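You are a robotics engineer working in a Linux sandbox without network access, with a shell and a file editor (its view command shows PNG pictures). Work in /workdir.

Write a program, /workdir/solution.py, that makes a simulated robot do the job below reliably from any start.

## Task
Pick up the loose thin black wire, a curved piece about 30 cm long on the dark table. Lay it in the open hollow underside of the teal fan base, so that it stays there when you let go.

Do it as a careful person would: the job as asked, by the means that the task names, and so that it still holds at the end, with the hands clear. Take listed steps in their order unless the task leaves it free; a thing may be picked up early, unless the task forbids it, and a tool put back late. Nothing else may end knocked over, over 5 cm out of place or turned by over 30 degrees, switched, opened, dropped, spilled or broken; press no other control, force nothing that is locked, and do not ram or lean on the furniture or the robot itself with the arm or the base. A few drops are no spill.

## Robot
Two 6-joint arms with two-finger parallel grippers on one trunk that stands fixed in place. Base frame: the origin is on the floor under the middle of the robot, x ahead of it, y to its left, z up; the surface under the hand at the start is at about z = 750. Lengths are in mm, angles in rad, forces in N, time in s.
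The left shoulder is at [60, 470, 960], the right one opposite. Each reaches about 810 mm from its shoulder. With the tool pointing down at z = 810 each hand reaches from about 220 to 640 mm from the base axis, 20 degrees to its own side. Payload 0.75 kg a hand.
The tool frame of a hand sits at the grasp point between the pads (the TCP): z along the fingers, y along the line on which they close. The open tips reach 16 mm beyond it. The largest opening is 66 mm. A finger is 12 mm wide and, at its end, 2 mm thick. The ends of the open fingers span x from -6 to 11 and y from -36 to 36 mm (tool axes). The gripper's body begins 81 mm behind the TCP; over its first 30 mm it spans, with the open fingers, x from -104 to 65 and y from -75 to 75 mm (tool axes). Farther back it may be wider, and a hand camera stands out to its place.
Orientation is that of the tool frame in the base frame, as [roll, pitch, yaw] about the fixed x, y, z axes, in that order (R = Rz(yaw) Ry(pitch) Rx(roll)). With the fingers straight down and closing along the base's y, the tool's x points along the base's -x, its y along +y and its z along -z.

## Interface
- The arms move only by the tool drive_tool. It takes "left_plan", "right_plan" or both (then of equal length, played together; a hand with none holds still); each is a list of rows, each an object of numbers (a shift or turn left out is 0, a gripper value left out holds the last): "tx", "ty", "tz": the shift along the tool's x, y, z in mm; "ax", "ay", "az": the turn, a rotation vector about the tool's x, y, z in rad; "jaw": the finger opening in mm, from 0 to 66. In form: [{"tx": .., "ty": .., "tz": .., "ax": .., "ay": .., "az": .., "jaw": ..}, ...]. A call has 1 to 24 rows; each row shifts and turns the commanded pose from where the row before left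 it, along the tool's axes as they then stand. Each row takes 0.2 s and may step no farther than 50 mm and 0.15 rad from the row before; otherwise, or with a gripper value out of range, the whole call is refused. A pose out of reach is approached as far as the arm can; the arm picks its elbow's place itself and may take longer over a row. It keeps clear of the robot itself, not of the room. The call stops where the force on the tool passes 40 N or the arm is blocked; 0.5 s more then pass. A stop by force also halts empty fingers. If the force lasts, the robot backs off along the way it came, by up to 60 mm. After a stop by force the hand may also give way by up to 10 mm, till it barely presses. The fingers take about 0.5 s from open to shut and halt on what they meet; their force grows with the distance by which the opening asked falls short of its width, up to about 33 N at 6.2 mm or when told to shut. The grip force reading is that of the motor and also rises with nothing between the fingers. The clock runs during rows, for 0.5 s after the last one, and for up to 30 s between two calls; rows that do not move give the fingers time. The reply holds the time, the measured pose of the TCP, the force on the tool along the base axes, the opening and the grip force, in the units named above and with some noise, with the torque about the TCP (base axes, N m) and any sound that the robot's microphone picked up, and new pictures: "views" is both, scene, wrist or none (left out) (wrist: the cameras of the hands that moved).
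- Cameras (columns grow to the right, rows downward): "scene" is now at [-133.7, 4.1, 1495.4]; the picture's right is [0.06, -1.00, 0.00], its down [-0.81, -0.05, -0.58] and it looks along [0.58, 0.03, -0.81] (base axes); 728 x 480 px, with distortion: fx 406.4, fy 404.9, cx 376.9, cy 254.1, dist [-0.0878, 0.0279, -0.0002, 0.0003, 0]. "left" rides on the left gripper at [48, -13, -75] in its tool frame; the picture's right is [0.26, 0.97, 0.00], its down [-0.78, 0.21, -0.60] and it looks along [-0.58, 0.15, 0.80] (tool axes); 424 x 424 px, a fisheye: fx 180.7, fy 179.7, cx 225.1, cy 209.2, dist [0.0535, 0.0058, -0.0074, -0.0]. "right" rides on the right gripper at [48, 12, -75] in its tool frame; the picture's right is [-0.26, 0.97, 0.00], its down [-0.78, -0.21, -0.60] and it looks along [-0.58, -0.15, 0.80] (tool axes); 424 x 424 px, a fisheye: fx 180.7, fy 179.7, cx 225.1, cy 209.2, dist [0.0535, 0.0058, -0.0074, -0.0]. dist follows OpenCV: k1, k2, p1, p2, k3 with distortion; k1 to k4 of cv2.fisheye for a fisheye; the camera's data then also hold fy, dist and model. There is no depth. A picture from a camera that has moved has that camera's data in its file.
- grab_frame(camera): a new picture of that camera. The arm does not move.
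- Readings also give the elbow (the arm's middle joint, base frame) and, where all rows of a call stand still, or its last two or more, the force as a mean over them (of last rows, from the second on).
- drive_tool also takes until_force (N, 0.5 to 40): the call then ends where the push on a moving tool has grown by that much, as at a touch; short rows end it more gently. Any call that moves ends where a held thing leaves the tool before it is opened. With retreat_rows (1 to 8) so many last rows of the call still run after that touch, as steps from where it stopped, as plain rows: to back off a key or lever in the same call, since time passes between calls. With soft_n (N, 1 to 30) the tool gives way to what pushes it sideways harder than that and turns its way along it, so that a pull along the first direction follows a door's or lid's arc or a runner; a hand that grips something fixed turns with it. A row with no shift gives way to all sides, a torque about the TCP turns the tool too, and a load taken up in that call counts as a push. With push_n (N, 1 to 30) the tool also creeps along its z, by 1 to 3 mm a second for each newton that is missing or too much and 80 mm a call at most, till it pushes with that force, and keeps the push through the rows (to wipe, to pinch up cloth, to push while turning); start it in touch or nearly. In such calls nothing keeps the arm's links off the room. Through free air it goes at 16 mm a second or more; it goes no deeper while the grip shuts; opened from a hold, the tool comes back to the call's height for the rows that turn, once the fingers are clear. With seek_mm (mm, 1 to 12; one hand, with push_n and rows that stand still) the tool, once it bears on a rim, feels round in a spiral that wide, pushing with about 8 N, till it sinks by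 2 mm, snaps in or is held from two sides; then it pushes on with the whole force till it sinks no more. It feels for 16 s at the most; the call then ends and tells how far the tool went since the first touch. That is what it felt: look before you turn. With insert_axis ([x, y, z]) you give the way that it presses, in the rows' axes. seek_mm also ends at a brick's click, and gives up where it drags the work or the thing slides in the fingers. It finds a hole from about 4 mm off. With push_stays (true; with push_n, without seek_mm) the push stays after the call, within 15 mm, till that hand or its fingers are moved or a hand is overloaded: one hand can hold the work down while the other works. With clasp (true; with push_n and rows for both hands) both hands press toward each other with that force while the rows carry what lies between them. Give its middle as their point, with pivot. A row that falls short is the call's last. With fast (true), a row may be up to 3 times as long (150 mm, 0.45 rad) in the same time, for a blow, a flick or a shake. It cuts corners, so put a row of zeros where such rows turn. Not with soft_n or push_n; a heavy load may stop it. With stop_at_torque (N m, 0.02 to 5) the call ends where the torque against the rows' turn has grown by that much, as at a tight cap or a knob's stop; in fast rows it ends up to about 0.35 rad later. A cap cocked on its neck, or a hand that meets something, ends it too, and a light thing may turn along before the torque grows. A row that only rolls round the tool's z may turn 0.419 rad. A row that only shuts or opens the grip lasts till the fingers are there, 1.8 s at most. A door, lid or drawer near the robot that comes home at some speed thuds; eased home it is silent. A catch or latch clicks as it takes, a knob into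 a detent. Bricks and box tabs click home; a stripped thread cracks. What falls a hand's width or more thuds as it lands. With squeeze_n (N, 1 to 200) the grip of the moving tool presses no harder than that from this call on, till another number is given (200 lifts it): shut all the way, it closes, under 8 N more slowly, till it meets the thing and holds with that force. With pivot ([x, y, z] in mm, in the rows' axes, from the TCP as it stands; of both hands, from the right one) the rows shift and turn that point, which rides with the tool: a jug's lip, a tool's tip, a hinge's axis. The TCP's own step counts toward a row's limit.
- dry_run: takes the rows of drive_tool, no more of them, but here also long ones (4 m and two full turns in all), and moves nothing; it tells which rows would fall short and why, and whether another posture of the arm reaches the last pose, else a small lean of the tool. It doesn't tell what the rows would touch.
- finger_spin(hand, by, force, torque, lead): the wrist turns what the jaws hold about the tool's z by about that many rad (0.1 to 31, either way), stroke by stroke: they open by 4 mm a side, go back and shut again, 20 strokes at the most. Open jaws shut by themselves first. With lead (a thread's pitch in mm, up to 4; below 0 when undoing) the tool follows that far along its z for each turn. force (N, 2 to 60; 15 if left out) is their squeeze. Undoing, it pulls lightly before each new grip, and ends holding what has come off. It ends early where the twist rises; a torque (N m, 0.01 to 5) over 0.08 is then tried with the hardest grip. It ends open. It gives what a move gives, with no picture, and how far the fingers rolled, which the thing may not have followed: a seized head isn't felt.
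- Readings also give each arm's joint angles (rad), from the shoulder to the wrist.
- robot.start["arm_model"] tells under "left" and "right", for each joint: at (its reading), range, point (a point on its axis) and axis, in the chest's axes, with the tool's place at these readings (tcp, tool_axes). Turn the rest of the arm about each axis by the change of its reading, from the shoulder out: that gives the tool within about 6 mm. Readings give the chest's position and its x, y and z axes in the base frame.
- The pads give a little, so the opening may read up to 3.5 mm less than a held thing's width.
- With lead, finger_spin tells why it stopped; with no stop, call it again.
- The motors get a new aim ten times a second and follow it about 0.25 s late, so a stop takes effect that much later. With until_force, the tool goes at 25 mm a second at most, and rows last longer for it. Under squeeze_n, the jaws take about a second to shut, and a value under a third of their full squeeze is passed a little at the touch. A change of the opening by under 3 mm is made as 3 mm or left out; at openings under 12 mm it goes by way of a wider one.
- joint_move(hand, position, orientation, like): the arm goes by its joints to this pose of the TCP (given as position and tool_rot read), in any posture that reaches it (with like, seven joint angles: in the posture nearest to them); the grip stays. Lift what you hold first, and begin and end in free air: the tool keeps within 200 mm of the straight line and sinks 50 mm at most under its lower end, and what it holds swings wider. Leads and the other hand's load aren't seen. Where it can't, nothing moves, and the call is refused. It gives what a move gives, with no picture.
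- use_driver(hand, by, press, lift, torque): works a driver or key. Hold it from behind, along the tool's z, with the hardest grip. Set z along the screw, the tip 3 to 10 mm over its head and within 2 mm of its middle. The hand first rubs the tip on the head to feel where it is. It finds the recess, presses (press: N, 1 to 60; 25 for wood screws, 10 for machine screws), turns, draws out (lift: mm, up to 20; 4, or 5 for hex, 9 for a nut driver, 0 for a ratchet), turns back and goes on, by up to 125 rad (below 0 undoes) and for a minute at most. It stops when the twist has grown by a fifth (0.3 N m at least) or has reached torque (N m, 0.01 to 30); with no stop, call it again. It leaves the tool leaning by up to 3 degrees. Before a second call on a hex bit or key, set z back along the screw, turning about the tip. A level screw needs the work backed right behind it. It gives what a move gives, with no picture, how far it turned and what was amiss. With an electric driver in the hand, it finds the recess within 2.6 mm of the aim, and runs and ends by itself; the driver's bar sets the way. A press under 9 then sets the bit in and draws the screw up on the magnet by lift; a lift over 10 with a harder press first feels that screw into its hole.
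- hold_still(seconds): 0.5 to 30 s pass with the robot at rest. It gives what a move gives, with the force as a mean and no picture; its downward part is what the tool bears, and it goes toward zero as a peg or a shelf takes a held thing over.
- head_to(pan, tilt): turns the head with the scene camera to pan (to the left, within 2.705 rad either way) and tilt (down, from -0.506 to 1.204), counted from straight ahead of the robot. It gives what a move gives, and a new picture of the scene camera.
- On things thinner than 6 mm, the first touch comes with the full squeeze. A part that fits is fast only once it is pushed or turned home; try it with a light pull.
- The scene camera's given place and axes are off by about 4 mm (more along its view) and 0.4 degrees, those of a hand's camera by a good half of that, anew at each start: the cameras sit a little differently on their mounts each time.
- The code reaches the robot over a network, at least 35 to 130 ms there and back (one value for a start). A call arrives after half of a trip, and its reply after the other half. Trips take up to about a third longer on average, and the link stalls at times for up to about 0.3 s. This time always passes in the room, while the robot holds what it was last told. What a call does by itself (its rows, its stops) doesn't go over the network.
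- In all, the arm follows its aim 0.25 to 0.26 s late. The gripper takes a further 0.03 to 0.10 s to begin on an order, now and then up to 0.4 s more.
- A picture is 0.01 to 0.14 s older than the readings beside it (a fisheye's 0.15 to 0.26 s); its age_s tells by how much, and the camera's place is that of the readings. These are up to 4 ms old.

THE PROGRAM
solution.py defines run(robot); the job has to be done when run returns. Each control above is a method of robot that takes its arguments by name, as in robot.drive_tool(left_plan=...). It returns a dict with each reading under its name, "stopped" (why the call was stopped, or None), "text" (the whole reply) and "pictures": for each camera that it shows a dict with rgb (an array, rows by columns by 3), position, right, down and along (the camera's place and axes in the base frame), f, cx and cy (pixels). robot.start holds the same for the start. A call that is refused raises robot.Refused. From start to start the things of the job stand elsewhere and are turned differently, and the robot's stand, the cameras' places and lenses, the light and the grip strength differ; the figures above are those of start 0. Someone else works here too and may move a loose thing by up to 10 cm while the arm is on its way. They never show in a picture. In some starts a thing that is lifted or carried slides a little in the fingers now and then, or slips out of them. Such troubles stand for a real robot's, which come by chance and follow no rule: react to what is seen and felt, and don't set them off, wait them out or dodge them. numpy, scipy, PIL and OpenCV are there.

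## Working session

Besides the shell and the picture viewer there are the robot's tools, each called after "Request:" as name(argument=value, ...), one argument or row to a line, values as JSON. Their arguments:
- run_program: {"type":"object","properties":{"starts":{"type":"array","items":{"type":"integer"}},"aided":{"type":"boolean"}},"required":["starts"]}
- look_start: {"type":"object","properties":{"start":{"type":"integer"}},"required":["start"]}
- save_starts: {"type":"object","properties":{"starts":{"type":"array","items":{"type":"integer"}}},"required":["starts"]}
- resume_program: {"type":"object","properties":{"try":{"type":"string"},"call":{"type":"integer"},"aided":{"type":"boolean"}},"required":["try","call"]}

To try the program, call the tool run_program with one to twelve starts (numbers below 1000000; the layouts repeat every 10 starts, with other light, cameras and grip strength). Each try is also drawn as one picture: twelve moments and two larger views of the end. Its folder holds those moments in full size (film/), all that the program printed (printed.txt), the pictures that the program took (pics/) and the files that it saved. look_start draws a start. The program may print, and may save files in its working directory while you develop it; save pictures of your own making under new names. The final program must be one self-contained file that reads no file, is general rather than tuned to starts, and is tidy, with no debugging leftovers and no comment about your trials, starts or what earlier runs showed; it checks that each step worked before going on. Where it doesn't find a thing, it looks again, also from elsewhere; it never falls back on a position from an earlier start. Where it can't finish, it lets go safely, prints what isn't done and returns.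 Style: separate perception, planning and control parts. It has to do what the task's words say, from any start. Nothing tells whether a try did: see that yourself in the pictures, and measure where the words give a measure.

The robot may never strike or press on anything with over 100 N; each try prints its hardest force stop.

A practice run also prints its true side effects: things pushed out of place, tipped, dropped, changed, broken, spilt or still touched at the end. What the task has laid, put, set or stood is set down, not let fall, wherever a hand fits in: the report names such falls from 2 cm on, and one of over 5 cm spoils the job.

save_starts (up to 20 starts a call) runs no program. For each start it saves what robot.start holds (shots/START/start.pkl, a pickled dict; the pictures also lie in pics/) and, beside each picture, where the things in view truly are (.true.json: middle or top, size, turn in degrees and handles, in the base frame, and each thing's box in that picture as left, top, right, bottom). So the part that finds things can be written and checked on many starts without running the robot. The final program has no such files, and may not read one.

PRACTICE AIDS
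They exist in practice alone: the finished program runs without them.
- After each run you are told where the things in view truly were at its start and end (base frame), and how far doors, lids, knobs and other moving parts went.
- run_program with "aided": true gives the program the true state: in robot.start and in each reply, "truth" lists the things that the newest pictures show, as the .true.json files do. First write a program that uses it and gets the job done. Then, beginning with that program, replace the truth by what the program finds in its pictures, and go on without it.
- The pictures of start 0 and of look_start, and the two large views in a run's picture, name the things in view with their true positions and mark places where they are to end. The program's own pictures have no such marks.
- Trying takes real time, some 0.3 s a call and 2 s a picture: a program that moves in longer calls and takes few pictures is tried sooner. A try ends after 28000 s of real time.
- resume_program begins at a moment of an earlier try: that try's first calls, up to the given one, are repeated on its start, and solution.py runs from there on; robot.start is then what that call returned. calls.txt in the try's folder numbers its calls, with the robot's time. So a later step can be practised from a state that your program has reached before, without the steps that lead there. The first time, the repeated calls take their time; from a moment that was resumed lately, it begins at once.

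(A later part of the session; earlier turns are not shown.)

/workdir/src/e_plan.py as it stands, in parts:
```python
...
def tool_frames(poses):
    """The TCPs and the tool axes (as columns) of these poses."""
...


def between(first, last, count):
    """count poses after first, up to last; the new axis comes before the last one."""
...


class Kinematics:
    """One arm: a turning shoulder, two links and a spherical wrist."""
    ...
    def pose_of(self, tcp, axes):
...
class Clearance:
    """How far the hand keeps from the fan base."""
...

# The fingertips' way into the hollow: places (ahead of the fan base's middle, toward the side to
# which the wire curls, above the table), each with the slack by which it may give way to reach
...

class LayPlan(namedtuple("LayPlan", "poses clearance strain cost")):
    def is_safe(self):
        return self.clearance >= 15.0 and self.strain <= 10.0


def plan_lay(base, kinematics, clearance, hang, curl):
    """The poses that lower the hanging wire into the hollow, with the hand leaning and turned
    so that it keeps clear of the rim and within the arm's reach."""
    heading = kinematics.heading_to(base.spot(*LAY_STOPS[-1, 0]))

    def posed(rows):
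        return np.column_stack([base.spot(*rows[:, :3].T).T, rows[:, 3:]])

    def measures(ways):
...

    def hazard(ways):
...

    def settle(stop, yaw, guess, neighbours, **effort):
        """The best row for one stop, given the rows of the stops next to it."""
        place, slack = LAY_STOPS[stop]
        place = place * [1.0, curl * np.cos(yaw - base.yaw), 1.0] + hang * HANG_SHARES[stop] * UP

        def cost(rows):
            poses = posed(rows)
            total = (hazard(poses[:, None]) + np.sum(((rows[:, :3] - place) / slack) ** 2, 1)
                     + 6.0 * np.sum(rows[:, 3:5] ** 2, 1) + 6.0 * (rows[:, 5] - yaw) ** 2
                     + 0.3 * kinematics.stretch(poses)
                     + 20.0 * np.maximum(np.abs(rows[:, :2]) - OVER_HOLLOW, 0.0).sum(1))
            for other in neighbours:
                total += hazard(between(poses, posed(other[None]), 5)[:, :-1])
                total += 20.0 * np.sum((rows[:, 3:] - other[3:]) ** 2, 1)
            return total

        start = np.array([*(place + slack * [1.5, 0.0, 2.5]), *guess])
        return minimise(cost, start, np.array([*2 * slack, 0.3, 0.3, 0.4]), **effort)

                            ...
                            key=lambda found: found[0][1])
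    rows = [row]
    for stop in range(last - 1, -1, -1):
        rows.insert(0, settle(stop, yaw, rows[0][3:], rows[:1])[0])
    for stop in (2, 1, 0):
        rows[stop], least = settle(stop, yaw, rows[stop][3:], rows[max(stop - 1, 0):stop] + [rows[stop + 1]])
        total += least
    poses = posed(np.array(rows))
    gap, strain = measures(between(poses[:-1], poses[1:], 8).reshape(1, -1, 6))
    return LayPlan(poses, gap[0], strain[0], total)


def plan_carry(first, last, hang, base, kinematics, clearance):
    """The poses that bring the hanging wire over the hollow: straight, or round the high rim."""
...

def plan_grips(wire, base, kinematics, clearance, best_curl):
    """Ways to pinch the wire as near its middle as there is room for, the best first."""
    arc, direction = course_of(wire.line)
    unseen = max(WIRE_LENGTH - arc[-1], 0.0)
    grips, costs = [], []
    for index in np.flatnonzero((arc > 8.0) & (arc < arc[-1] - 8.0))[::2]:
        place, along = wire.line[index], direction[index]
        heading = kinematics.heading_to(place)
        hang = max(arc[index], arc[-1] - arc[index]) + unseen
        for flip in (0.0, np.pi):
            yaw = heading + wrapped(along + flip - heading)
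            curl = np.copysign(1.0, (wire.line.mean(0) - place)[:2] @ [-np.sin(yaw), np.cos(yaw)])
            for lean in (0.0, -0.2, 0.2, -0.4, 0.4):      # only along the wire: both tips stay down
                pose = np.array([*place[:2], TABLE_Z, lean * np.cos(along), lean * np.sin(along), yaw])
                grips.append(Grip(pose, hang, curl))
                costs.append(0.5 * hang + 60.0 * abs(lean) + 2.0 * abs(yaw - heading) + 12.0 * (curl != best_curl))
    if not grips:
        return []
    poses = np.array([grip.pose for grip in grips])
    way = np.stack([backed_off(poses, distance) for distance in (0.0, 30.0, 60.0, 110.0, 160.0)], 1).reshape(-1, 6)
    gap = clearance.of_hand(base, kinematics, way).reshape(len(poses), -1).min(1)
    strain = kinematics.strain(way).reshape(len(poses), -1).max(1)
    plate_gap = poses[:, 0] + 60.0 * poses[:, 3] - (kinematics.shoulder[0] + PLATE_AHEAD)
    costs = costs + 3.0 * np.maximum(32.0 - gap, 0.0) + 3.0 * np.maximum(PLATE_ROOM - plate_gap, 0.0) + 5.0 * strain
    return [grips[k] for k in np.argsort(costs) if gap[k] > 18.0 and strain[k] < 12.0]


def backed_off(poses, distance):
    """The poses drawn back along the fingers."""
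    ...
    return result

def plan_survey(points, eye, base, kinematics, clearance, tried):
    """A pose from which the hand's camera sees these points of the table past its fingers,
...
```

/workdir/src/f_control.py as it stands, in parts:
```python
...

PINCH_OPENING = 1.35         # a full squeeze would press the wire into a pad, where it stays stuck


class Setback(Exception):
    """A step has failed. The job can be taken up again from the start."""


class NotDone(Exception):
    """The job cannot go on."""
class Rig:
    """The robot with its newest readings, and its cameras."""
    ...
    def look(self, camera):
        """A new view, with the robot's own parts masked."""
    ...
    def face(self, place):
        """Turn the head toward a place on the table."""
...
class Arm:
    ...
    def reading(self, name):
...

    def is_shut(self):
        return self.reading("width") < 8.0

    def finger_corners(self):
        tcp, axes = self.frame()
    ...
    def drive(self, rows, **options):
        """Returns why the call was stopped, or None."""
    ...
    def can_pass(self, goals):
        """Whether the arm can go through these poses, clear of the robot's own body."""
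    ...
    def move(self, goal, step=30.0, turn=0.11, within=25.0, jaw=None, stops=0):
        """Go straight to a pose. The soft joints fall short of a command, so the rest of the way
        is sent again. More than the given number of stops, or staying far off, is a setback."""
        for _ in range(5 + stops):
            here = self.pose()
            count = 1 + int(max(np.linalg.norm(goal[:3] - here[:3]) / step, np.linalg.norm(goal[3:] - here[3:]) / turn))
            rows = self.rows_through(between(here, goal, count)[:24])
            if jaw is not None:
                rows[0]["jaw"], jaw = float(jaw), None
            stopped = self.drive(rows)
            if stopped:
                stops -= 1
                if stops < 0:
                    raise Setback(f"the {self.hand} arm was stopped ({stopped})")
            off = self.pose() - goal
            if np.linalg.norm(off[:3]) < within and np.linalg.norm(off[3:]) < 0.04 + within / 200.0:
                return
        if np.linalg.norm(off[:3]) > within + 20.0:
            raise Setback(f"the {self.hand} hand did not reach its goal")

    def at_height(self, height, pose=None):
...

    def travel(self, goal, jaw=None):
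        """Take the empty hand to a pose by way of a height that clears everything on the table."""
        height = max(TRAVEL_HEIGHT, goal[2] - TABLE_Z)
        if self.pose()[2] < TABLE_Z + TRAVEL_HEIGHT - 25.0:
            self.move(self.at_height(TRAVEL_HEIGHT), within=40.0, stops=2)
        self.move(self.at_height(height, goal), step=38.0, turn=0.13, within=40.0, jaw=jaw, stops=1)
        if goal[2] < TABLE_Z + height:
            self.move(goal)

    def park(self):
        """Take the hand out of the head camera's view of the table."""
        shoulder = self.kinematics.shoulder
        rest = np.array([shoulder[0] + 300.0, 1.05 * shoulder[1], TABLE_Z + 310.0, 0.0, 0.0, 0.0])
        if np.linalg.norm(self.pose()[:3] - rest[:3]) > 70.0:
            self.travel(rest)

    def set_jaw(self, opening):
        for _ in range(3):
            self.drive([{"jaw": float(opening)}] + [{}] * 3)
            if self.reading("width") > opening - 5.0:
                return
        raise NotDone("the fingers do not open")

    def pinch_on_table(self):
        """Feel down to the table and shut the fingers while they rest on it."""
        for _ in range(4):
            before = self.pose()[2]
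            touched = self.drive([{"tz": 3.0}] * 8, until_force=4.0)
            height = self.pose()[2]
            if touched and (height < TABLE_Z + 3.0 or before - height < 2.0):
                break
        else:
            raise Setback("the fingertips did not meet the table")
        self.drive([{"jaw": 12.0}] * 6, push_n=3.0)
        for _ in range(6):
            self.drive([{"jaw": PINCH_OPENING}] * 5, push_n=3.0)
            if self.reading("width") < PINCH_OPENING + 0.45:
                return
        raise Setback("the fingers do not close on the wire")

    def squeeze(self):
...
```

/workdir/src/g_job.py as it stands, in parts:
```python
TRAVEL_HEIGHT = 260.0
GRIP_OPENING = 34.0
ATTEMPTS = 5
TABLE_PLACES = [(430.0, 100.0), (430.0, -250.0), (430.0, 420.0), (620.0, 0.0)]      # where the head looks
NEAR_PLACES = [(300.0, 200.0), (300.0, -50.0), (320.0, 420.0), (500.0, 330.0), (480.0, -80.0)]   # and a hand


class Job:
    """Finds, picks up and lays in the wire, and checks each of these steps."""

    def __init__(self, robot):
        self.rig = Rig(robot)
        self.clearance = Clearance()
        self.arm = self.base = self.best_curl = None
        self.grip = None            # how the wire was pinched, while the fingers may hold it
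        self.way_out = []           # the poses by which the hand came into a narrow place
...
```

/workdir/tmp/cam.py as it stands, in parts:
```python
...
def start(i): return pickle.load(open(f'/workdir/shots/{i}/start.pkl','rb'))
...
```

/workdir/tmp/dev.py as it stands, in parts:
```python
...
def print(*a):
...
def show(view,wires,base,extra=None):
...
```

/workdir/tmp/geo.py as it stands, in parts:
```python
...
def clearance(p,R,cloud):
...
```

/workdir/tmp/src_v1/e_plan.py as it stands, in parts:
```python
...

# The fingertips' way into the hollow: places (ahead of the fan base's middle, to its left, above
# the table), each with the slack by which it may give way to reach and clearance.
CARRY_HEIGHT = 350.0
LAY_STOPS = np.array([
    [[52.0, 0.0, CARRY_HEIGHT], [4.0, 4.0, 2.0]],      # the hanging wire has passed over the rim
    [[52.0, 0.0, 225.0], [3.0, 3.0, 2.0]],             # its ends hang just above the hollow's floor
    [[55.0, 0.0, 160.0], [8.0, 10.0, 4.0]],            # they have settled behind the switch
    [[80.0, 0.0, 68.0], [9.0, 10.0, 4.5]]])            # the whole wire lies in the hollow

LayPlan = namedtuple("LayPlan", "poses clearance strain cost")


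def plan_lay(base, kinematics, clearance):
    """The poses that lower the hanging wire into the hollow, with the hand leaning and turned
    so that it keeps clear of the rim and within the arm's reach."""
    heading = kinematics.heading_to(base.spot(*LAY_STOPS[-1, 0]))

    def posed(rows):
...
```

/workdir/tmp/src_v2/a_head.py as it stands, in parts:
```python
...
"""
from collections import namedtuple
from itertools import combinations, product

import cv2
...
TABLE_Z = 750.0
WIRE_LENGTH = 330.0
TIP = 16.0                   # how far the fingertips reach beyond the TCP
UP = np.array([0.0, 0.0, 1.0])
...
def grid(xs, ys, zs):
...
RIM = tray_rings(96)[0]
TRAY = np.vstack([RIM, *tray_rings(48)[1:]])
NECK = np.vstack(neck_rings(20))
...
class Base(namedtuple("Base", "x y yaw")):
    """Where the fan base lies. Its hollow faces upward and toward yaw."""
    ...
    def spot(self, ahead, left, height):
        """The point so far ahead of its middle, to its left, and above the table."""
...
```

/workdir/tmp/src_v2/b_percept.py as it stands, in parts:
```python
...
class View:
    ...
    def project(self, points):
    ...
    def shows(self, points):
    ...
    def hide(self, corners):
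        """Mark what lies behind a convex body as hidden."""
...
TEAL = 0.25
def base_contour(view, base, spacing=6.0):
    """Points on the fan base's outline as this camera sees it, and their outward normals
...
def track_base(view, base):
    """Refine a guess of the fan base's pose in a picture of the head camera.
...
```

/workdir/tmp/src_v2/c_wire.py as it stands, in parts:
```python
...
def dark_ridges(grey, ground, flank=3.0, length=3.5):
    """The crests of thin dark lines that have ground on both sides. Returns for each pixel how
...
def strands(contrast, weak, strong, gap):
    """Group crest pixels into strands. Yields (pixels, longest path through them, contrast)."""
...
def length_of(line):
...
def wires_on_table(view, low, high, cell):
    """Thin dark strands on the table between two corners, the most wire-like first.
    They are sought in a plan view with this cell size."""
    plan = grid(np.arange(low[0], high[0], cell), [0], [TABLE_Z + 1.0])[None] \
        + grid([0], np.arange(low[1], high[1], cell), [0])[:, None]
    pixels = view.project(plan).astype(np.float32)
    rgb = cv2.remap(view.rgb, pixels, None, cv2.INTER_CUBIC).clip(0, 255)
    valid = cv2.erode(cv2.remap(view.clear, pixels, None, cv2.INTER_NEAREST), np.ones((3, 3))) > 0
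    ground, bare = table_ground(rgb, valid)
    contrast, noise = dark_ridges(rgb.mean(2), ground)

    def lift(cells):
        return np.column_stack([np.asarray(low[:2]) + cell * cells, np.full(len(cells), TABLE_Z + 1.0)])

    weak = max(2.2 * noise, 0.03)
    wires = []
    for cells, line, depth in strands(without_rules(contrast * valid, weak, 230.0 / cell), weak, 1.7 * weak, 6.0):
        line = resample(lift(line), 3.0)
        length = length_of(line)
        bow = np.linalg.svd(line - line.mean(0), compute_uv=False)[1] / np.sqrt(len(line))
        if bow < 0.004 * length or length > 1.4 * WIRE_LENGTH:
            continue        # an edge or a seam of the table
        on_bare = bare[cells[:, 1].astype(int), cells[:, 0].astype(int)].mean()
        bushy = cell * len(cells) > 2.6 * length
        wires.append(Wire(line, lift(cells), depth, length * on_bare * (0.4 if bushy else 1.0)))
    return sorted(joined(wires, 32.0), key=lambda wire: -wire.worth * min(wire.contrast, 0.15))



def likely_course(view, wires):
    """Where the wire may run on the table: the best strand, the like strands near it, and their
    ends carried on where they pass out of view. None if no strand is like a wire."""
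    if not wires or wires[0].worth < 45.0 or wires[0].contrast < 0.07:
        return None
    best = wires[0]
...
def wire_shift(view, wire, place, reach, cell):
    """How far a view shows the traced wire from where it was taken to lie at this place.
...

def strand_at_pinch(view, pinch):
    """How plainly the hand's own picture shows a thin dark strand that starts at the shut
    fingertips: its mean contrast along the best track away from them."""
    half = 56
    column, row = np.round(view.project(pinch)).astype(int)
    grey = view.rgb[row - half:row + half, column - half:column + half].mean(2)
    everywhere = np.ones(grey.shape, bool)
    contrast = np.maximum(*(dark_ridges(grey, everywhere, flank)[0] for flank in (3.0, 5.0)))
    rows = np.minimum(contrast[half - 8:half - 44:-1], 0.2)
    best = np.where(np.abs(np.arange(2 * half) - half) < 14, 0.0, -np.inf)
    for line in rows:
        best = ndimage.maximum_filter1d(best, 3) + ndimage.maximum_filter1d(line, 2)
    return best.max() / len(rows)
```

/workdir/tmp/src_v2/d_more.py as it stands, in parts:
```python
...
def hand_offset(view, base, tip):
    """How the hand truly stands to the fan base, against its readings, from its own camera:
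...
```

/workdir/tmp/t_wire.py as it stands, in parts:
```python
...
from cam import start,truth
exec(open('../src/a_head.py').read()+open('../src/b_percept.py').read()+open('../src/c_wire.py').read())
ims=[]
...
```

View /workdir/tmp/m.png

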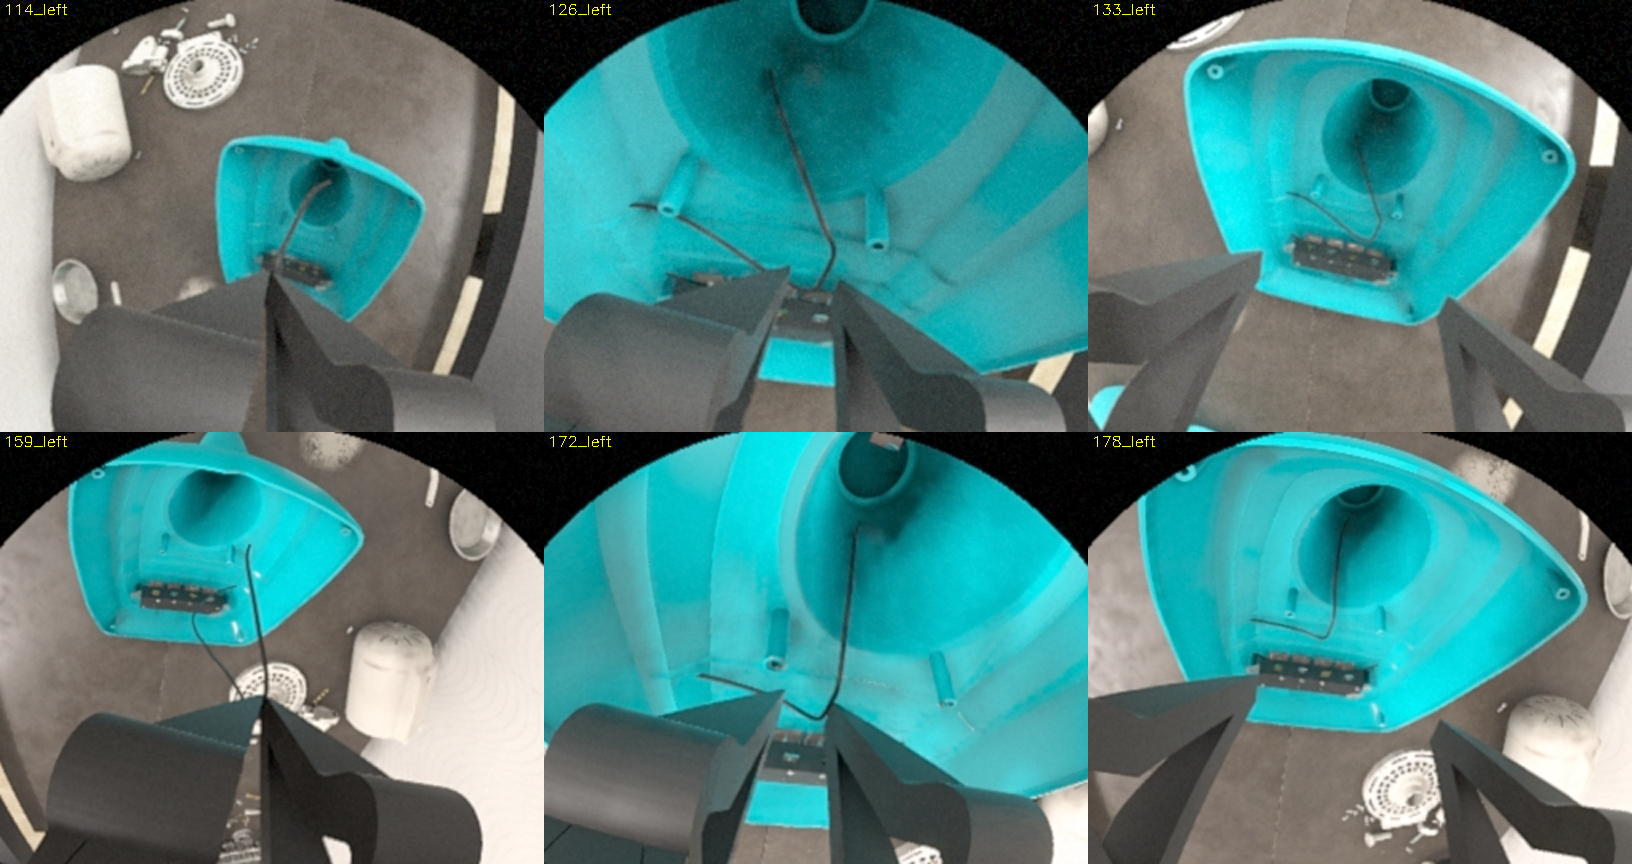

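```bash
cd /workdir; python3 - <<'EOF'
s=open('src/e_plan.py').read()
a=s.index("# The fingertips' way into the hollow"); b=s.index('class LayPlan')
s=s[:a]+'''# The fingertips' way into the hollow: places (ahead of the fan base's middle, to its left, above
# the table), each with the slack by which it may give way to reach and clearance. The heights
# grow by the given share of the length that hangs from the fingers.
LAY_STOPS = np.array([
    [[70.0, 0.0, 150.0], [5.0, 5.0, 4.0]],       # the hanging wire has passed over the rim
    [[70.0, 0.0, 55.0], [3.0, 3.0, 2.0]],        # its ends hang just above the hollow's floor
    [[68.0, 0.0, 66.0], [6.0, 6.0, 4.0]],        # they have settled behind the switch
    [[64.0, 0.0, 66.0], [10.0, 10.0, 4.5]]])     # the whole wire lies in the hollow
HANG_SHARES = np.array([1.0, 1.0, 0.5, 0.0])
OVER_HOLLOW = np.array([120.0, 52.0])            # the farthest that a stop may give way

# hang: the longer length of wire from the fingers; tail: 1 if the shorter one leaves them in the
# direction of the hand's yaw, else -1.
Grip = namedtuple("Grip", "pose hang tail")


'''+s[b:]
s=s.replace("def plan_lay(base, kinematics, clearance, hang, curl):","def plan_lay(base, kinematics, clearance, hang, tail):")
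s=s.replace("""        place = place * [1.0, curl * np.cos(yaw - base.yaw), 1.0] + hang * HANG_SHARES[stop] * UP
""","""        # A short tail sticks out sideways. It must land neither in the neck nor beyond the low rim.
        ahead = np.clip(hang - WIRE_LENGTH / 2.0, 0.0, 60.0) * (0.12 - 0.22 * tail * np.cos(yaw - base.yaw))
        place = place + [ahead, 0.0, hang * HANG_SHARES[stop]]
""")
s=s.replace("hazard(between(poses, posed(other[None]), 5)[:, :-1])","hazard(between(poses, posed(other[None]), 6)[:, :-1])")
s=s.replace("measures(between(poses[:-1], poses[1:], 8).reshape(1, -1, 6))","measures(between(poses[:-1], poses[1:], 6).reshape(1, -1, 6))")
s=s.replace("def plan_grips(wire, base, kinematics, clearance, best_curl):","def plan_grips(wire, base, kinematics, clearance, tail_costs):")
s=s.replace("""            curl = np.copysign(1.0, (wire.line.mean(0) - place)[:2] @ [-np.sin(yaw), np.cos(yaw)])
""","""            tail = 1 if (arc[index] > arc[-1] / 2.0) == (flip == 0.0) else -1
""").replace("Grip(pose, hang, curl)","Grip(pose, hang, tail)").replace("12.0 * (curl != best_curl)","tail_costs[tail]")
open('src/e_plan.py','w').write(s)

s=open('src/c_wire.py').read()
s=s.replace('''contrast, 0.15))



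def likely''','''contrast, 0.15))


def likeness(wire):
    """How sure a strand in a hand's picture is to be the wire: seams and scratches are fainter."""
    return min(wire.worth, 150.0) * (min(wire.contrast, 0.16) - 0.05)


def likely''')
a=s.index('def strand_at_pinch')
s=s[:a]+'''def strand_at_tip(views, pixel):
    """Whether a thin dark strand starts at a fingertip in all of these pictures of the hand's own
    camera. It is told by its mean contrast along the best track away from the tip."""
    half = 56
    column, row = np.round(pixel).astype(int)
    contrast = 0.2
    for view in views:
        grey = view.rgb[row - half:row + half, column - half:column + half].mean(2)
        ridges = np.maximum(*(dark_ridges(grey, np.ones_like(grey), flank)[0] for flank in (3.0, 5.0)))
        contrast = np.minimum(contrast, ndimage.maximum_filter1d(ridges, 4 * len(views) - 2, axis=1))
    rows = contrast[half - 8:half - 44:-1]
    best = np.where(np.abs(np.arange(2 * half) - half) < 14, 0.0, -np.inf)
    for line in rows:
        best = ndimage.maximum_filter1d(best, 3) + line
    return best.max() / len(rows) > 0.085


def wire_in_hollow(view, base):
    """The length of black wire that a hand's picture shows against the fan base's hollow."""
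    hollow = np.zeros(view.clear.shape, np.uint8)
    cv2.fillPoly(hollow, [np.round(view.project(base.place(RIM))).astype(np.int32)], 1)
    ground = (cv2.medianBlur(view.teal, 5) > TEAL) & (hollow > 0) & (view.clear > 0)
    contrast, _ = dark_ridges(view.rgb[..., 1:].mean(2), ground, flank=4.0)
    pixels = sum(len(cells) for cells, line, _ in strands(contrast, 0.18, 0.3, 3.0) if length_of(line) > 12.0)
    return pixels * np.linalg.norm(base.spot(70.0, 0.0, 45.0) - view.position) / view.focal[0]


'''
open('src/c_wire.py','w').write(s)

s=open('src/f_control.py').read()
s=s.replace('''PINCH_OPENING = 1.35         # a full squeeze would press the wire into a pad, where it stays stuck


class Setback(Exception):
    """A step has failed. The job can be taken up again from the start."""

''','''TRAVEL_HEIGHT = 260.0
SIGHT_OPENING = 34.0         # the hand's camera sees the wire between the fingers
TOUCH_OPENING = 18.0         # both fingertips get down to the table even if the hand is a little askew
PINCH_OPENING = 1.35         # a full squeeze can press the wire into a pad, where it then clings
FIRM, EMPTY, SHUT = 0.9, 0.35, 12.0      # grip forces in N


class Setback(Exception):
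    """A step has failed. The job can be taken up again."""


class Slip(Setback):
    """The wire has left the fingers."""

''')
s=s.replace('''    def is_shut(self):
        return self.reading("width") < 8.0

''','')
s=s.replace('''            if stopped:
                stops -= 1
''','''            if stopped and "left the tool" in stopped:      # also told when the fingers only settle
                if self.squeeze() < EMPTY:
                    raise Slip("the wire slipped out of the fingers")
            elif stopped:
                stops -= 1
''')
a=s.index('    def travel(')
s=s[:a]+'''    def travel(self, goal, jaw=None):
        """Take the hand to a pose by way of a height that clears everything on the table."""
        height = max(TRAVEL_HEIGHT, goal[2] - TABLE_Z)
        if self.pose()[2] < TABLE_Z + TRAVEL_HEIGHT - 25.0:
            self.move(self.at_height(TRAVEL_HEIGHT), within=40.0, stops=2)
        self.move(self.at_height(height, goal), step=38.0, turn=0.13, within=40.0, jaw=jaw, stops=1)
        if goal[2] < TABLE_Z + height:
            self.move(goal)

    def park(self, height=310.0):
        """Take the hand out of the head camera's view of the table."""
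        shoulder = self.kinematics.shoulder
        rest = np.array([shoulder[0] + 300.0, 1.05 * shoulder[1], TABLE_Z + height, 0.0, 0.0, 0.0])
        if np.linalg.norm(self.pose()[:3] - rest[:3]) > 70.0:
            self.travel(rest)

    def open_to(self, opening):
        for _ in range(3):
            self.drive([{"jaw": float(opening)}] + [{}] * 3)
            if self.reading("width") > opening - 5.0:
                return
        raise NotDone("the fingers do not open")

    def touch_table(self):
        """Feel down along the fingers. The joints' friction can end a call early."""
        for _ in range(4):
            before = self.pose()[2]
            touched = self.drive([{"tz": 3.0}] * 8, until_force=4.0)
            height = self.pose()[2]
            if touched and (height < TABLE_Z + 3.0 or before - height < 2.0):
                return
        raise Setback("the fingertips did not meet the table")

    def pinch(self):
        """Close the fingers on the wire; False if it is not between them. They stop up to a
        millimetre off what is asked, so they close anew until they press it."""
        for opening in np.linspace(11.0, 7.0, 7):
            self.drive([{"jaw": PINCH_OPENING}] * 4)
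            width, force = self.reading("width"), self.reading("grip_force")
            if force > SHUT and width < 0.5:
                self.drive([{"jaw": 0.0}] * 2)
                return True
            if force < FIRM and width < PINCH_OPENING - 0.25:
                return False
            if force > FIRM and (width < 2.2 or opening < 9.0):      # two strands are thicker
                return True
            self.drive([{"jaw": float(opening)}] * 3)
        return False

    def squeeze(self):
        """The mean force of the grip, which is next to nothing when a light pinch is empty."""
        forces = []
        for _ in range(3):
            shut = self.reading("grip_force") > SHUT and self.reading("width") < 0.5
            self.drive([{"jaw": 0.0} if shut else {}])
            forces.append(self.reading("grip_force"))
        return np.mean(forces)

    def shows_wire(self, views):
        """Whether these pictures of its own camera show the wire at a fingertip."""
        reach = float(self.reading("width")) / 2.0
        return any(strand_at_tip(views, self.eye.project([6.0, y, TIP])) for y in {-reach, reach})


'''
open('src/f_control.py','w').write(s)

open('src/g_job.py','w').write('''ATTEMPTS = 7
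TABLE_PLACES = [(430.0, 100.0), (430.0, -250.0), (430.0, 420.0), (620.0, 0.0)]      # where the head looks
NEAR_PLACES = [(300.0, 200.0), (300.0, -50.0), (320.0, 420.0), (500.0, 330.0), (480.0, -80.0)]   # and a hand


class Job:
    """Finds, picks up and lays in the wire, and checks each of these steps."""

    def __init__(self, robot):
        self.rig = Rig(robot)
        self.clearance = Clearance()
        self.arm = self.base = self.tail_costs = None
        self.grip = None            # how the wire is pinched, while the fingers hold it
        self.way_out = []           # the poses by which the hand came into a narrow place
        self.lost_at = None         # where the wire last got away
        self.blanks = []            # where the fingers found no wire

    def do(self):
        trouble = None
        for _ in range(ATTEMPTS):
            try:
                self.withdraw()
                self.find_base()
                if self.grip is None:
                    self.choose_arm()
                    self.pick_up(self.find_wire())
                self.lay_in()
                return
            except Setback as setback:
                trouble = setback
                print("SETBACK", setback)
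                if isinstance(setback, Slip):
                    self.grip, self.lost_at = None, self.arm.pose()[:2]
        raise NotDone(trouble)

    # ---- Looking ---------------------------------------------------------------------

    def find_base(self):
        for arm in self.rig.arms.values():
            if arm is self.arm and self.grip is not None:
                arm.park(self.grip.hang + 170.0)
            else:
                arm.park()
        for place in TABLE_PLACES:
            self.rig.face(place)
            self.base = find_base(self.rig.look("scene"))
            if self.base is not None:
                return
        raise NotDone("the fan base is not to be seen")

    def base_has_moved(self, view):
        """Whether a picture of the head camera speaks against the fan base's known pose."""
        if view.shows(self.base.place(base_contour(view, self.base)[0])).mean() < 0.5:
            return False
        seen, match = track_base(view, self.base)
        return match < 0.6 or np.abs(seen.place(RIM) - self.base.place(RIM)).max() > 15.0

    def choose_arm(self):
        """Take the arm on the fan base's side, or the other one if that cannot reach into it."""
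        for arm in sorted(self.rig.arms.values(), key=lambda arm: -self.base.y * arm.kinematics.shoulder[1]):
            plans = {tail: plan_lay(self.base, arm.kinematics, self.clearance, 0.62 * WIRE_LENGTH, tail)
                     for tail in (1, -1)}
            if any(plan.is_safe() for plan in plans.values()):
                least = min(plan.cost for plan in plans.values())
                self.arm = arm
                self.tail_costs = {tail: min(plan.cost - least, 25.0) for tail, plan in plans.items()}
                return
        raise NotDone("no hand can reach into the fan base's hollow")

    def strands_in(self, camera, low, high, cell):
        view = self.rig.look(camera)
        for part in (TRAY, NECK):
            view.hide(self.base.place(part))
        wires = [wire for wire in wires_on_table(view, low, high, cell)
                 if wire.worth > 200.0 or all(cKDTree(wire.line).query(blank)[0] > 12.0 for blank in self.blanks)]
        show(view, wires, self.base)
        return view, wires

    def courses(self):
        """Points of the table that are worth a look with the hand's camera, the likeliest first."""
        def patch(x, y):
            return grid(x + np.linspace(-70, 70, 5), y + np.linspace(-90, 90, 5), [TABLE_Z])

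        if self.lost_at is not None:
            yield patch(*self.lost_at)
        for place in TABLE_PLACES:
            self.arm.park()
            self.rig.face(place)
            course = likely_course(*self.strands_in("scene", (170.0, -700.0), (760.0, 700.0), 1.8))
            if course is not None:
                yield course
        for place in NEAR_PLACES:
            yield patch(*place)

    def find_wire(self):
        """Search till the wire is plain to see. A crumpled one may show only in pieces: then the
        likeliest piece will do."""
        pieces = []
        for course in self.courses():
            pieces += self.trace(course)
            plain = [wire for wire in pieces if likeness(wire) > 5.5]
            if plain:
                return max(plain, key=lambda wire: length_of(wire.line))
        if not pieces:
            raise NotDone("the wire is not to be seen on the table")
        return max(pieces, key=likeness)

    def trace(self, course):
        """Follow up a course with the hand's camera, till the whole wire is seen.
        Returns the strands that are like it."""
        pieces, tried = [], []
        while course is not None and len(tried) < 4:
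            tried.append(plan_survey(course, self.arm.eye, self.base, self.arm.kinematics, self.clearance, tried))
            self.arm.travel(tried[-1], jaw=66.0)
            middle = course.mean(0)
            view, wires = self.strands_in(self.arm.hand, middle - 280.0, middle + 280.0, 1.2)
            wires.sort(key=likeness, reverse=True)
            pieces += [wire for wire in wires if likeness(wire) > 2.2 and wire.worth > 40.0]
            course = likely_course(view, wires)
            if any(likeness(wire) > 5.5 and length_of(wire.line) > 0.9 * WIRE_LENGTH for wire in pieces):
                break
        return pieces

    # ---- Picking up ------------------------------------------------------------------

    def choose_grip(self, wire):
        grips = plan_grips(wire, self.base, self.arm.kinematics, self.clearance, self.tail_costs)
        for grip in grips[:60:3]:
            deeper = grip.pose - [4.0, 0.0, 6.0, 0.0, 0.0, 0.0]
            if self.arm.can_pass([self.arm.at_height(TRAVEL_HEIGHT, grip.pose), backed_off(deeper, 110.0), deeper]):
                return grip
        self.blanks.append(wire.line[len(wire.line) // 2])
        raise Setback("the hand finds no room to grip the wire")

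    def pick_up(self, wire):
        arm = self.arm
        grip = self.choose_grip(wire)
        print("GRIP", np.round(grip.pose, 2), grip[1:], self.tail_costs)
        pose = grip.pose.copy()
        arm.travel(backed_off(pose, 150.0), jaw=SIGHT_OPENING)
        if self.base_has_moved(self.rig.look("scene")):
            raise Setback("the fan base has been moved")
        self.way_out = [backed_off(pose, 150.0)]
        for distance, cell in ((60.0, 0.9), (20.0, 0.7), (20.0, 0.7), (20.0, 0.7)):
            arm.move(backed_off(pose, distance), step=15.0, within=6.0)
            shift = wire_shift(self.rig.look(arm.hand), wire, pose[:3], 85.0, cell)
            print("SHIFT", shift)
            if shift is None:
                raise Setback("the wire is not where it was seen")
            wire = wire._replace(line=wire.line + shift)
            pose[:3] += shift
            if distance < 30.0 and self.lift_off(pose):
                break
        else:
            self.blanks.append(pose[:3])
            raise Setback("the fingers get no hold of the wire")
        self.grip, self.lost_at = grip._replace(pose=pose), None
        arm.move(backed_off(pose, 70.0), step=10.0)
        self.way_out = []
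        arm.move(arm.at_height(grip.hang + 140.0), step=25.0)
        view = self.rig.look("scene")
        squeeze = arm.squeeze()
        if squeeze < EMPTY or squeeze > SHUT and wire_shift(view, wire, wire.line.mean(0), 200.0, 1.8) is not None:
            raise Slip("the wire stayed behind")
        if self.base_has_moved(view):
            raise Setback("the fan base has been moved")

    def lift_off(self, pose):
        """Pinch the wire and lift it a little. If it is not held firmly, end open above it."""
        arm = self.arm
        arm.move(backed_off(pose, 12.0), step=8.0, within=4.0, jaw=TOUCH_OPENING)
        arm.touch_table()
        pinched = arm.pinch()
        with suppress(Slip):
            arm.move(backed_off(pose, 28.0), step=6.0, within=12.0)
            squeeze = arm.squeeze() if pinched else -1
            print("SQUEEZE", arm.reading("width"), squeeze)
            if squeeze > 0.8 * FIRM:
                return True
        arm.move(backed_off(pose, 12.0), step=8.0, within=6.0)
        arm.open_to(SIGHT_OPENING)
        return False

    # ---- Laying in -------------------------------------------------------------------

    def lay_in(self):
        arm, kinematics = self.arm, self.arm.kinematics
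        plan = plan_lay(self.base, kinematics, self.clearance, self.grip.hang, self.grip.tail)
        print("PLAN", np.round(self.base, 2), np.round(plan[1:], 1))
        if not plan.is_safe():
            raise Setback("the hand cannot reach into the hollow")
        for pose in plan_carry(arm.pose(), plan.poses[0], self.grip.hang, self.base, kinematics, self.clearance):
            arm.move(pose, step=22.0, turn=0.09, stops=1)
        self.way_out = [plan.poses[0]]
        arm.move(self.sighted(plan.poses[1:2])[0], step=12.0, turn=0.05, within=10.0)
        way = self.sighted(np.vstack([plan.poses[:2], *between(plan.poses[1:-1], plan.poses[2:], 3)]))
        self.way_out = way[:2]
        for _ in range(3):
            views = self.set_down(way[2:])
            print("CHECK", arm.shows_wire(views), [round(wire_in_hollow(view, self.base)) for view in views])
            if not arm.shows_wire(views):
                break
        else:
            raise NotDone("the wire clings to a finger")
        self.withdraw()
        arm.park()
        self.rig.look("scene")
        if max(wire_in_hollow(view, self.base) for view in views) < 40.0:
            self.lost_at = self.base.spot(120.0, 0.0, 0.0)[:2]
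            raise Setback("the wire does not show in the hollow")

    def sighted(self, poses):
        """Check from the hand that it holds the wire over the fan base, and correct these poses
        for how it truly stands there."""
        view = self.rig.look(self.arm.hand)
        tip = self.arm.pose()[:3]
        offset = hand_offset(view, self.base, tip)
        squeeze = self.arm.squeeze()
        print("OFFSET", offset and (np.round(offset[0], 1), np.round(Rotation.from_matrix(offset[1]).as_rotvec(degrees=True), 1)), self.arm.shows_wire([view]), squeeze)
        if squeeze < EMPTY and not self.arm.shows_wire([view]):
            raise Slip("the wire slipped out of the fingers")
        if offset is None:
            raise Setback("the fan base is not where it was seen")
        shift, turn = offset
        all_axes = turn.T @ tool_frames(poses)[1]
        return [self.arm.kinematics.pose_of(pose[:3] - shift - TIP * axes[:, 2], axes)
                for pose, axes in zip(poses, all_axes)]

    def set_down(self, way):
        """Lower the wire along these poses, let go and come back up. Returns two pictures of the
        hand's camera from the way up."""
        arm, depth = self.arm, len(self.way_out)
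        with suppress(Slip):
            for pose in way:
                arm.move(pose, step=6.0, turn=0.03, within=9.0)
                self.way_out.append(pose)
        self.rig.look(arm.hand)
        arm.open_to(16.0)
        self.grip = None
        views = []
        for left in (depth + 2, depth - 1):
            self.withdraw(left)
            arm.open_to(50.0)
            views.append(self.rig.look(arm.hand))
        self.way_out.append(arm.pose())
        return views

    # ---- Getting clear ---------------------------------------------------------------

    def withdraw(self, left=0):
        """Leave a narrow place by the way in, till so many of its poses are left."""
        while len(self.way_out) > left:
            self.arm.move(self.way_out[-1], step=8.0, turn=0.04, within=12.0, stops=3)
            self.way_out.pop()

    def give_up(self):
        """Get clear, and put back on the table what the fingers still hold."""
        self.withdraw()
        if self.grip is not None:
            arm, grip = self.arm, self.grip
            arm.move(arm.at_height(grip.hang + 150.0), stops=2)
            arm.move(arm.at_height(grip.hang + 150.0, grip.pose), step=22.0, stops=2)
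            arm.move(backed_off(grip.pose, 18.0), step=12.0, within=8.0, stops=1)
            arm.open_to(SIGHT_OPENING)
        if self.arm is not None:
            self.arm.park()


def run(robot):
    job = Job(robot)
    try:
        job.do()
    except (NotDone, robot.Refused) as reason:
        print(f"Not done: the wire is not known to lie in the fan base, because {reason}.")
        with suppress(Setback, NotDone, robot.Refused):
            job.give_up()
''')
s=open('src/a_head.py').read()
s=s.replace("from collections import namedtuple\n","from collections import namedtuple\nfrom contextlib import suppress\n")
open('src/a_head.py','w').write(s)
EOF
sh tmp/build.sh; cat tmp/lib.py; cat > tmp/t6.py <<'EOF'
from lib import *
import sys,time
from multiprocessing import Pool
B={0:(562,151,-7),4:(544,145,-11),9:(516,193,3),3:(547,140,-176),7:(428,46,83),8:(473,180,-89)}
st=start(0); kin=Kinematics(st,'left'); cl=Clearance()
def job(a):
    k,j,hang,tail=a; r=np.random.default_rng(j); x,y,w=B[k]
    b=Base(x+r.uniform(-10,10),y+r.uniform(-10,10),np.radians(w+r.uniform(-2,2)))
    t=time.time();p=plan_lay(b,kin,cl,hang,tail)
    Q=Rotation.from_euler('z',b.yaw).as_matrix();loc=(p.poses[:,:3]-[b.x,b.y,750])@Q
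    return a,p.clearance,p.strain,p.cost,loc,time.time()-t
jobs=[(k,j,h,t) for k in B for h in (200,315) for t in (1,-1) for j in range(6 if k in(0,4) else 2)]
with Pool(8) as P: R=P.map(job,jobs)
for key in sorted({(a[0],a[2],a[3]) for a in jobs}):
    r=[x for x in R if (x[0][0],x[0][2],x[0][3])==key]
    print(key,'clear',[int(x[1]) for x in r],'strain',int(max(x[2] for x in r)),'cost',int(np.mean([x[3] for x in r])),np.mean([x[4] for x in r],0).round().astype(int)[1:].tolist(),round(r[0][5],1))
EOF
cd tmp; export OMP_NUM_THREADS=1 OPENBLAS_NUM_THREADS=1; nproc; python3 t6.py
```

```text
import glob as _g
exec(''.join(open(f).read() for f in sorted(_g.glob('/workdir/src/[a-f]_*.py'))))
from cam import start,truth,load
import time,glob,sys,os
np.set_printoptions(suppress=True,linewidth=200,precision=2)
LAY={0:(562,151,-7),1:(535,103,172),2:(474,188,-176),3:(547,140,-176),4:(544,145,-11),5:(481,188,166),6:(476,138,-7),7:(428,46,83),8:(473,180,-89),9:(516,193,3)}
def lay(k): x,y,a=LAY[k%10];return Base(x,y,np.radians(a))
1
(0, 200, -1) clear [20, 22, 21, 22, 20, 20] strain 0 cost 151 [[82, 0, 255], [106, 0, 168], [113, -1, 88]] 15.6
(0, 200, 1) clear [20, 20, 20, 19, 20, 20] strain 0 cost 202 [[66, 0, 255], [106, 2, 168], [107, 0, 90]] 16.0
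(0, 315, -1) clear [20, 22, 22, 22, 20, 21] strain 0 cost 145 [[90, 0, 370], [107, -1, 225], [116, -2, 88]] 15.7
(0, 315, 1) clear [17, 17, 16, 17, 17, 17] strain 0 cost 235 [[64, 0, 370], [94, -2, 227], [105, -1, 90]] 15.9
(3, 200, -1) clear [32, 32] strain 0 cost 5 [[82, 0, 255], [80, 0, 166], [84, 0, 69]] 15.7
(3, 200, 1) clear [32, 32] strain 0 cost 6 [[66, 0, 255], [65, 0, 166], [63, 0, 70]] 15.5
(3, 315, -1) clear [32, 32] strain 0 cost 13 [[91, 0, 370], [88, 0, 224], [89, 0, 69]] 15.5
(3, 315, 1) clear [32, 32] strain 0 cost 13 [[90, 0, 370], [88, 0, 223], [91, 0, 69]] 15.3
(4, 200, -1) clear [21, 20, 22, 21, 20, 20] strain 0 cost 136 [[82, 0, 255], [105, 2, 166], [106, -2, 86]] 15.4
(4, 200, 1) clear [20, 20, 20, 20, 18, 20] strain 0 cost 178 [[66, 0, 255], [101, 1, 169], [104, -2, 86]] 15.3
(4, 315, -1) clear [22, 21, 21, 21, 22, 22] strain 0 cost 124 [[90, 0, 370], [99, 0, 224], [113, -2, 85]] 15.4
(4, 315, 1) clear [17, 17, 17, 19, 17, 17] strain 0 cost 183 [[64, 0, 370], [85, 0, 225], [105, -3, 87]] 15.4
(7, 200, -1) clear [32, 32] strain 0 cost 4 [[82, 0, 255], [80, 0, 166], [84, 0, 69]] 15.1
(7, 200, 1) clear [32, 32] strain 0 cost 5 [[67, 0, 255], [65, 0, 166], [63, 2, 71]] 15.9
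(7, 315, -1) clear [32, 32] strain 0 cost 12 [[90, 0, 370], [88, 0, 223], [87, 0, 69]] 15.4
(7, 315, 1) clear [32, 32] strain 0 cost 14 [[77, 0, 370], [75, 0, 223], [75, 0, 70]] 15.9
(8, 200, -1) clear [32, 32] strain 0 cost 8 [[82, 0, 255], [81, 0, 166], [79, -2, 71]] 3.5
(8, 200, 1) clear [32, 31] strain 0 cost 9 [[67, 0, 255], [66, 0, 166], [64, -3, 72]] 6.1
(8, 315, -1) clear [32, 32] strain 0 cost 19 [[90, 0, 370], [88, 0, 223], [91, -1, 70]] 5.7
(8, 315, 1) clear [31, 31] strain 0 cost 21 [[64, 0, 370], [64, 0, 223], [63, -4, 72]] 5.3
(9, 200, -1) clear [28, 31] strain 0 cost 32 [[82, 0, 255], [84, 2, 167], [96, 1, 72]] 15.8
(9, 200, 1) clear [31, 30] strain 0 cost 40 [[66, 0, 255], [72, 0, 166], [85, -1, 74]] 15.1
(9, 315, -1) clear [31, 31] strain 0 cost 37 [[90, 0, 370], [93, 2, 224], [97, 0, 71]] 15.2
(9, 315, 1) clear [28, 25] strain 0 cost 52 [[64, 0, 370], [64, 0, 223], [82, 2, 74]] 15.6
```

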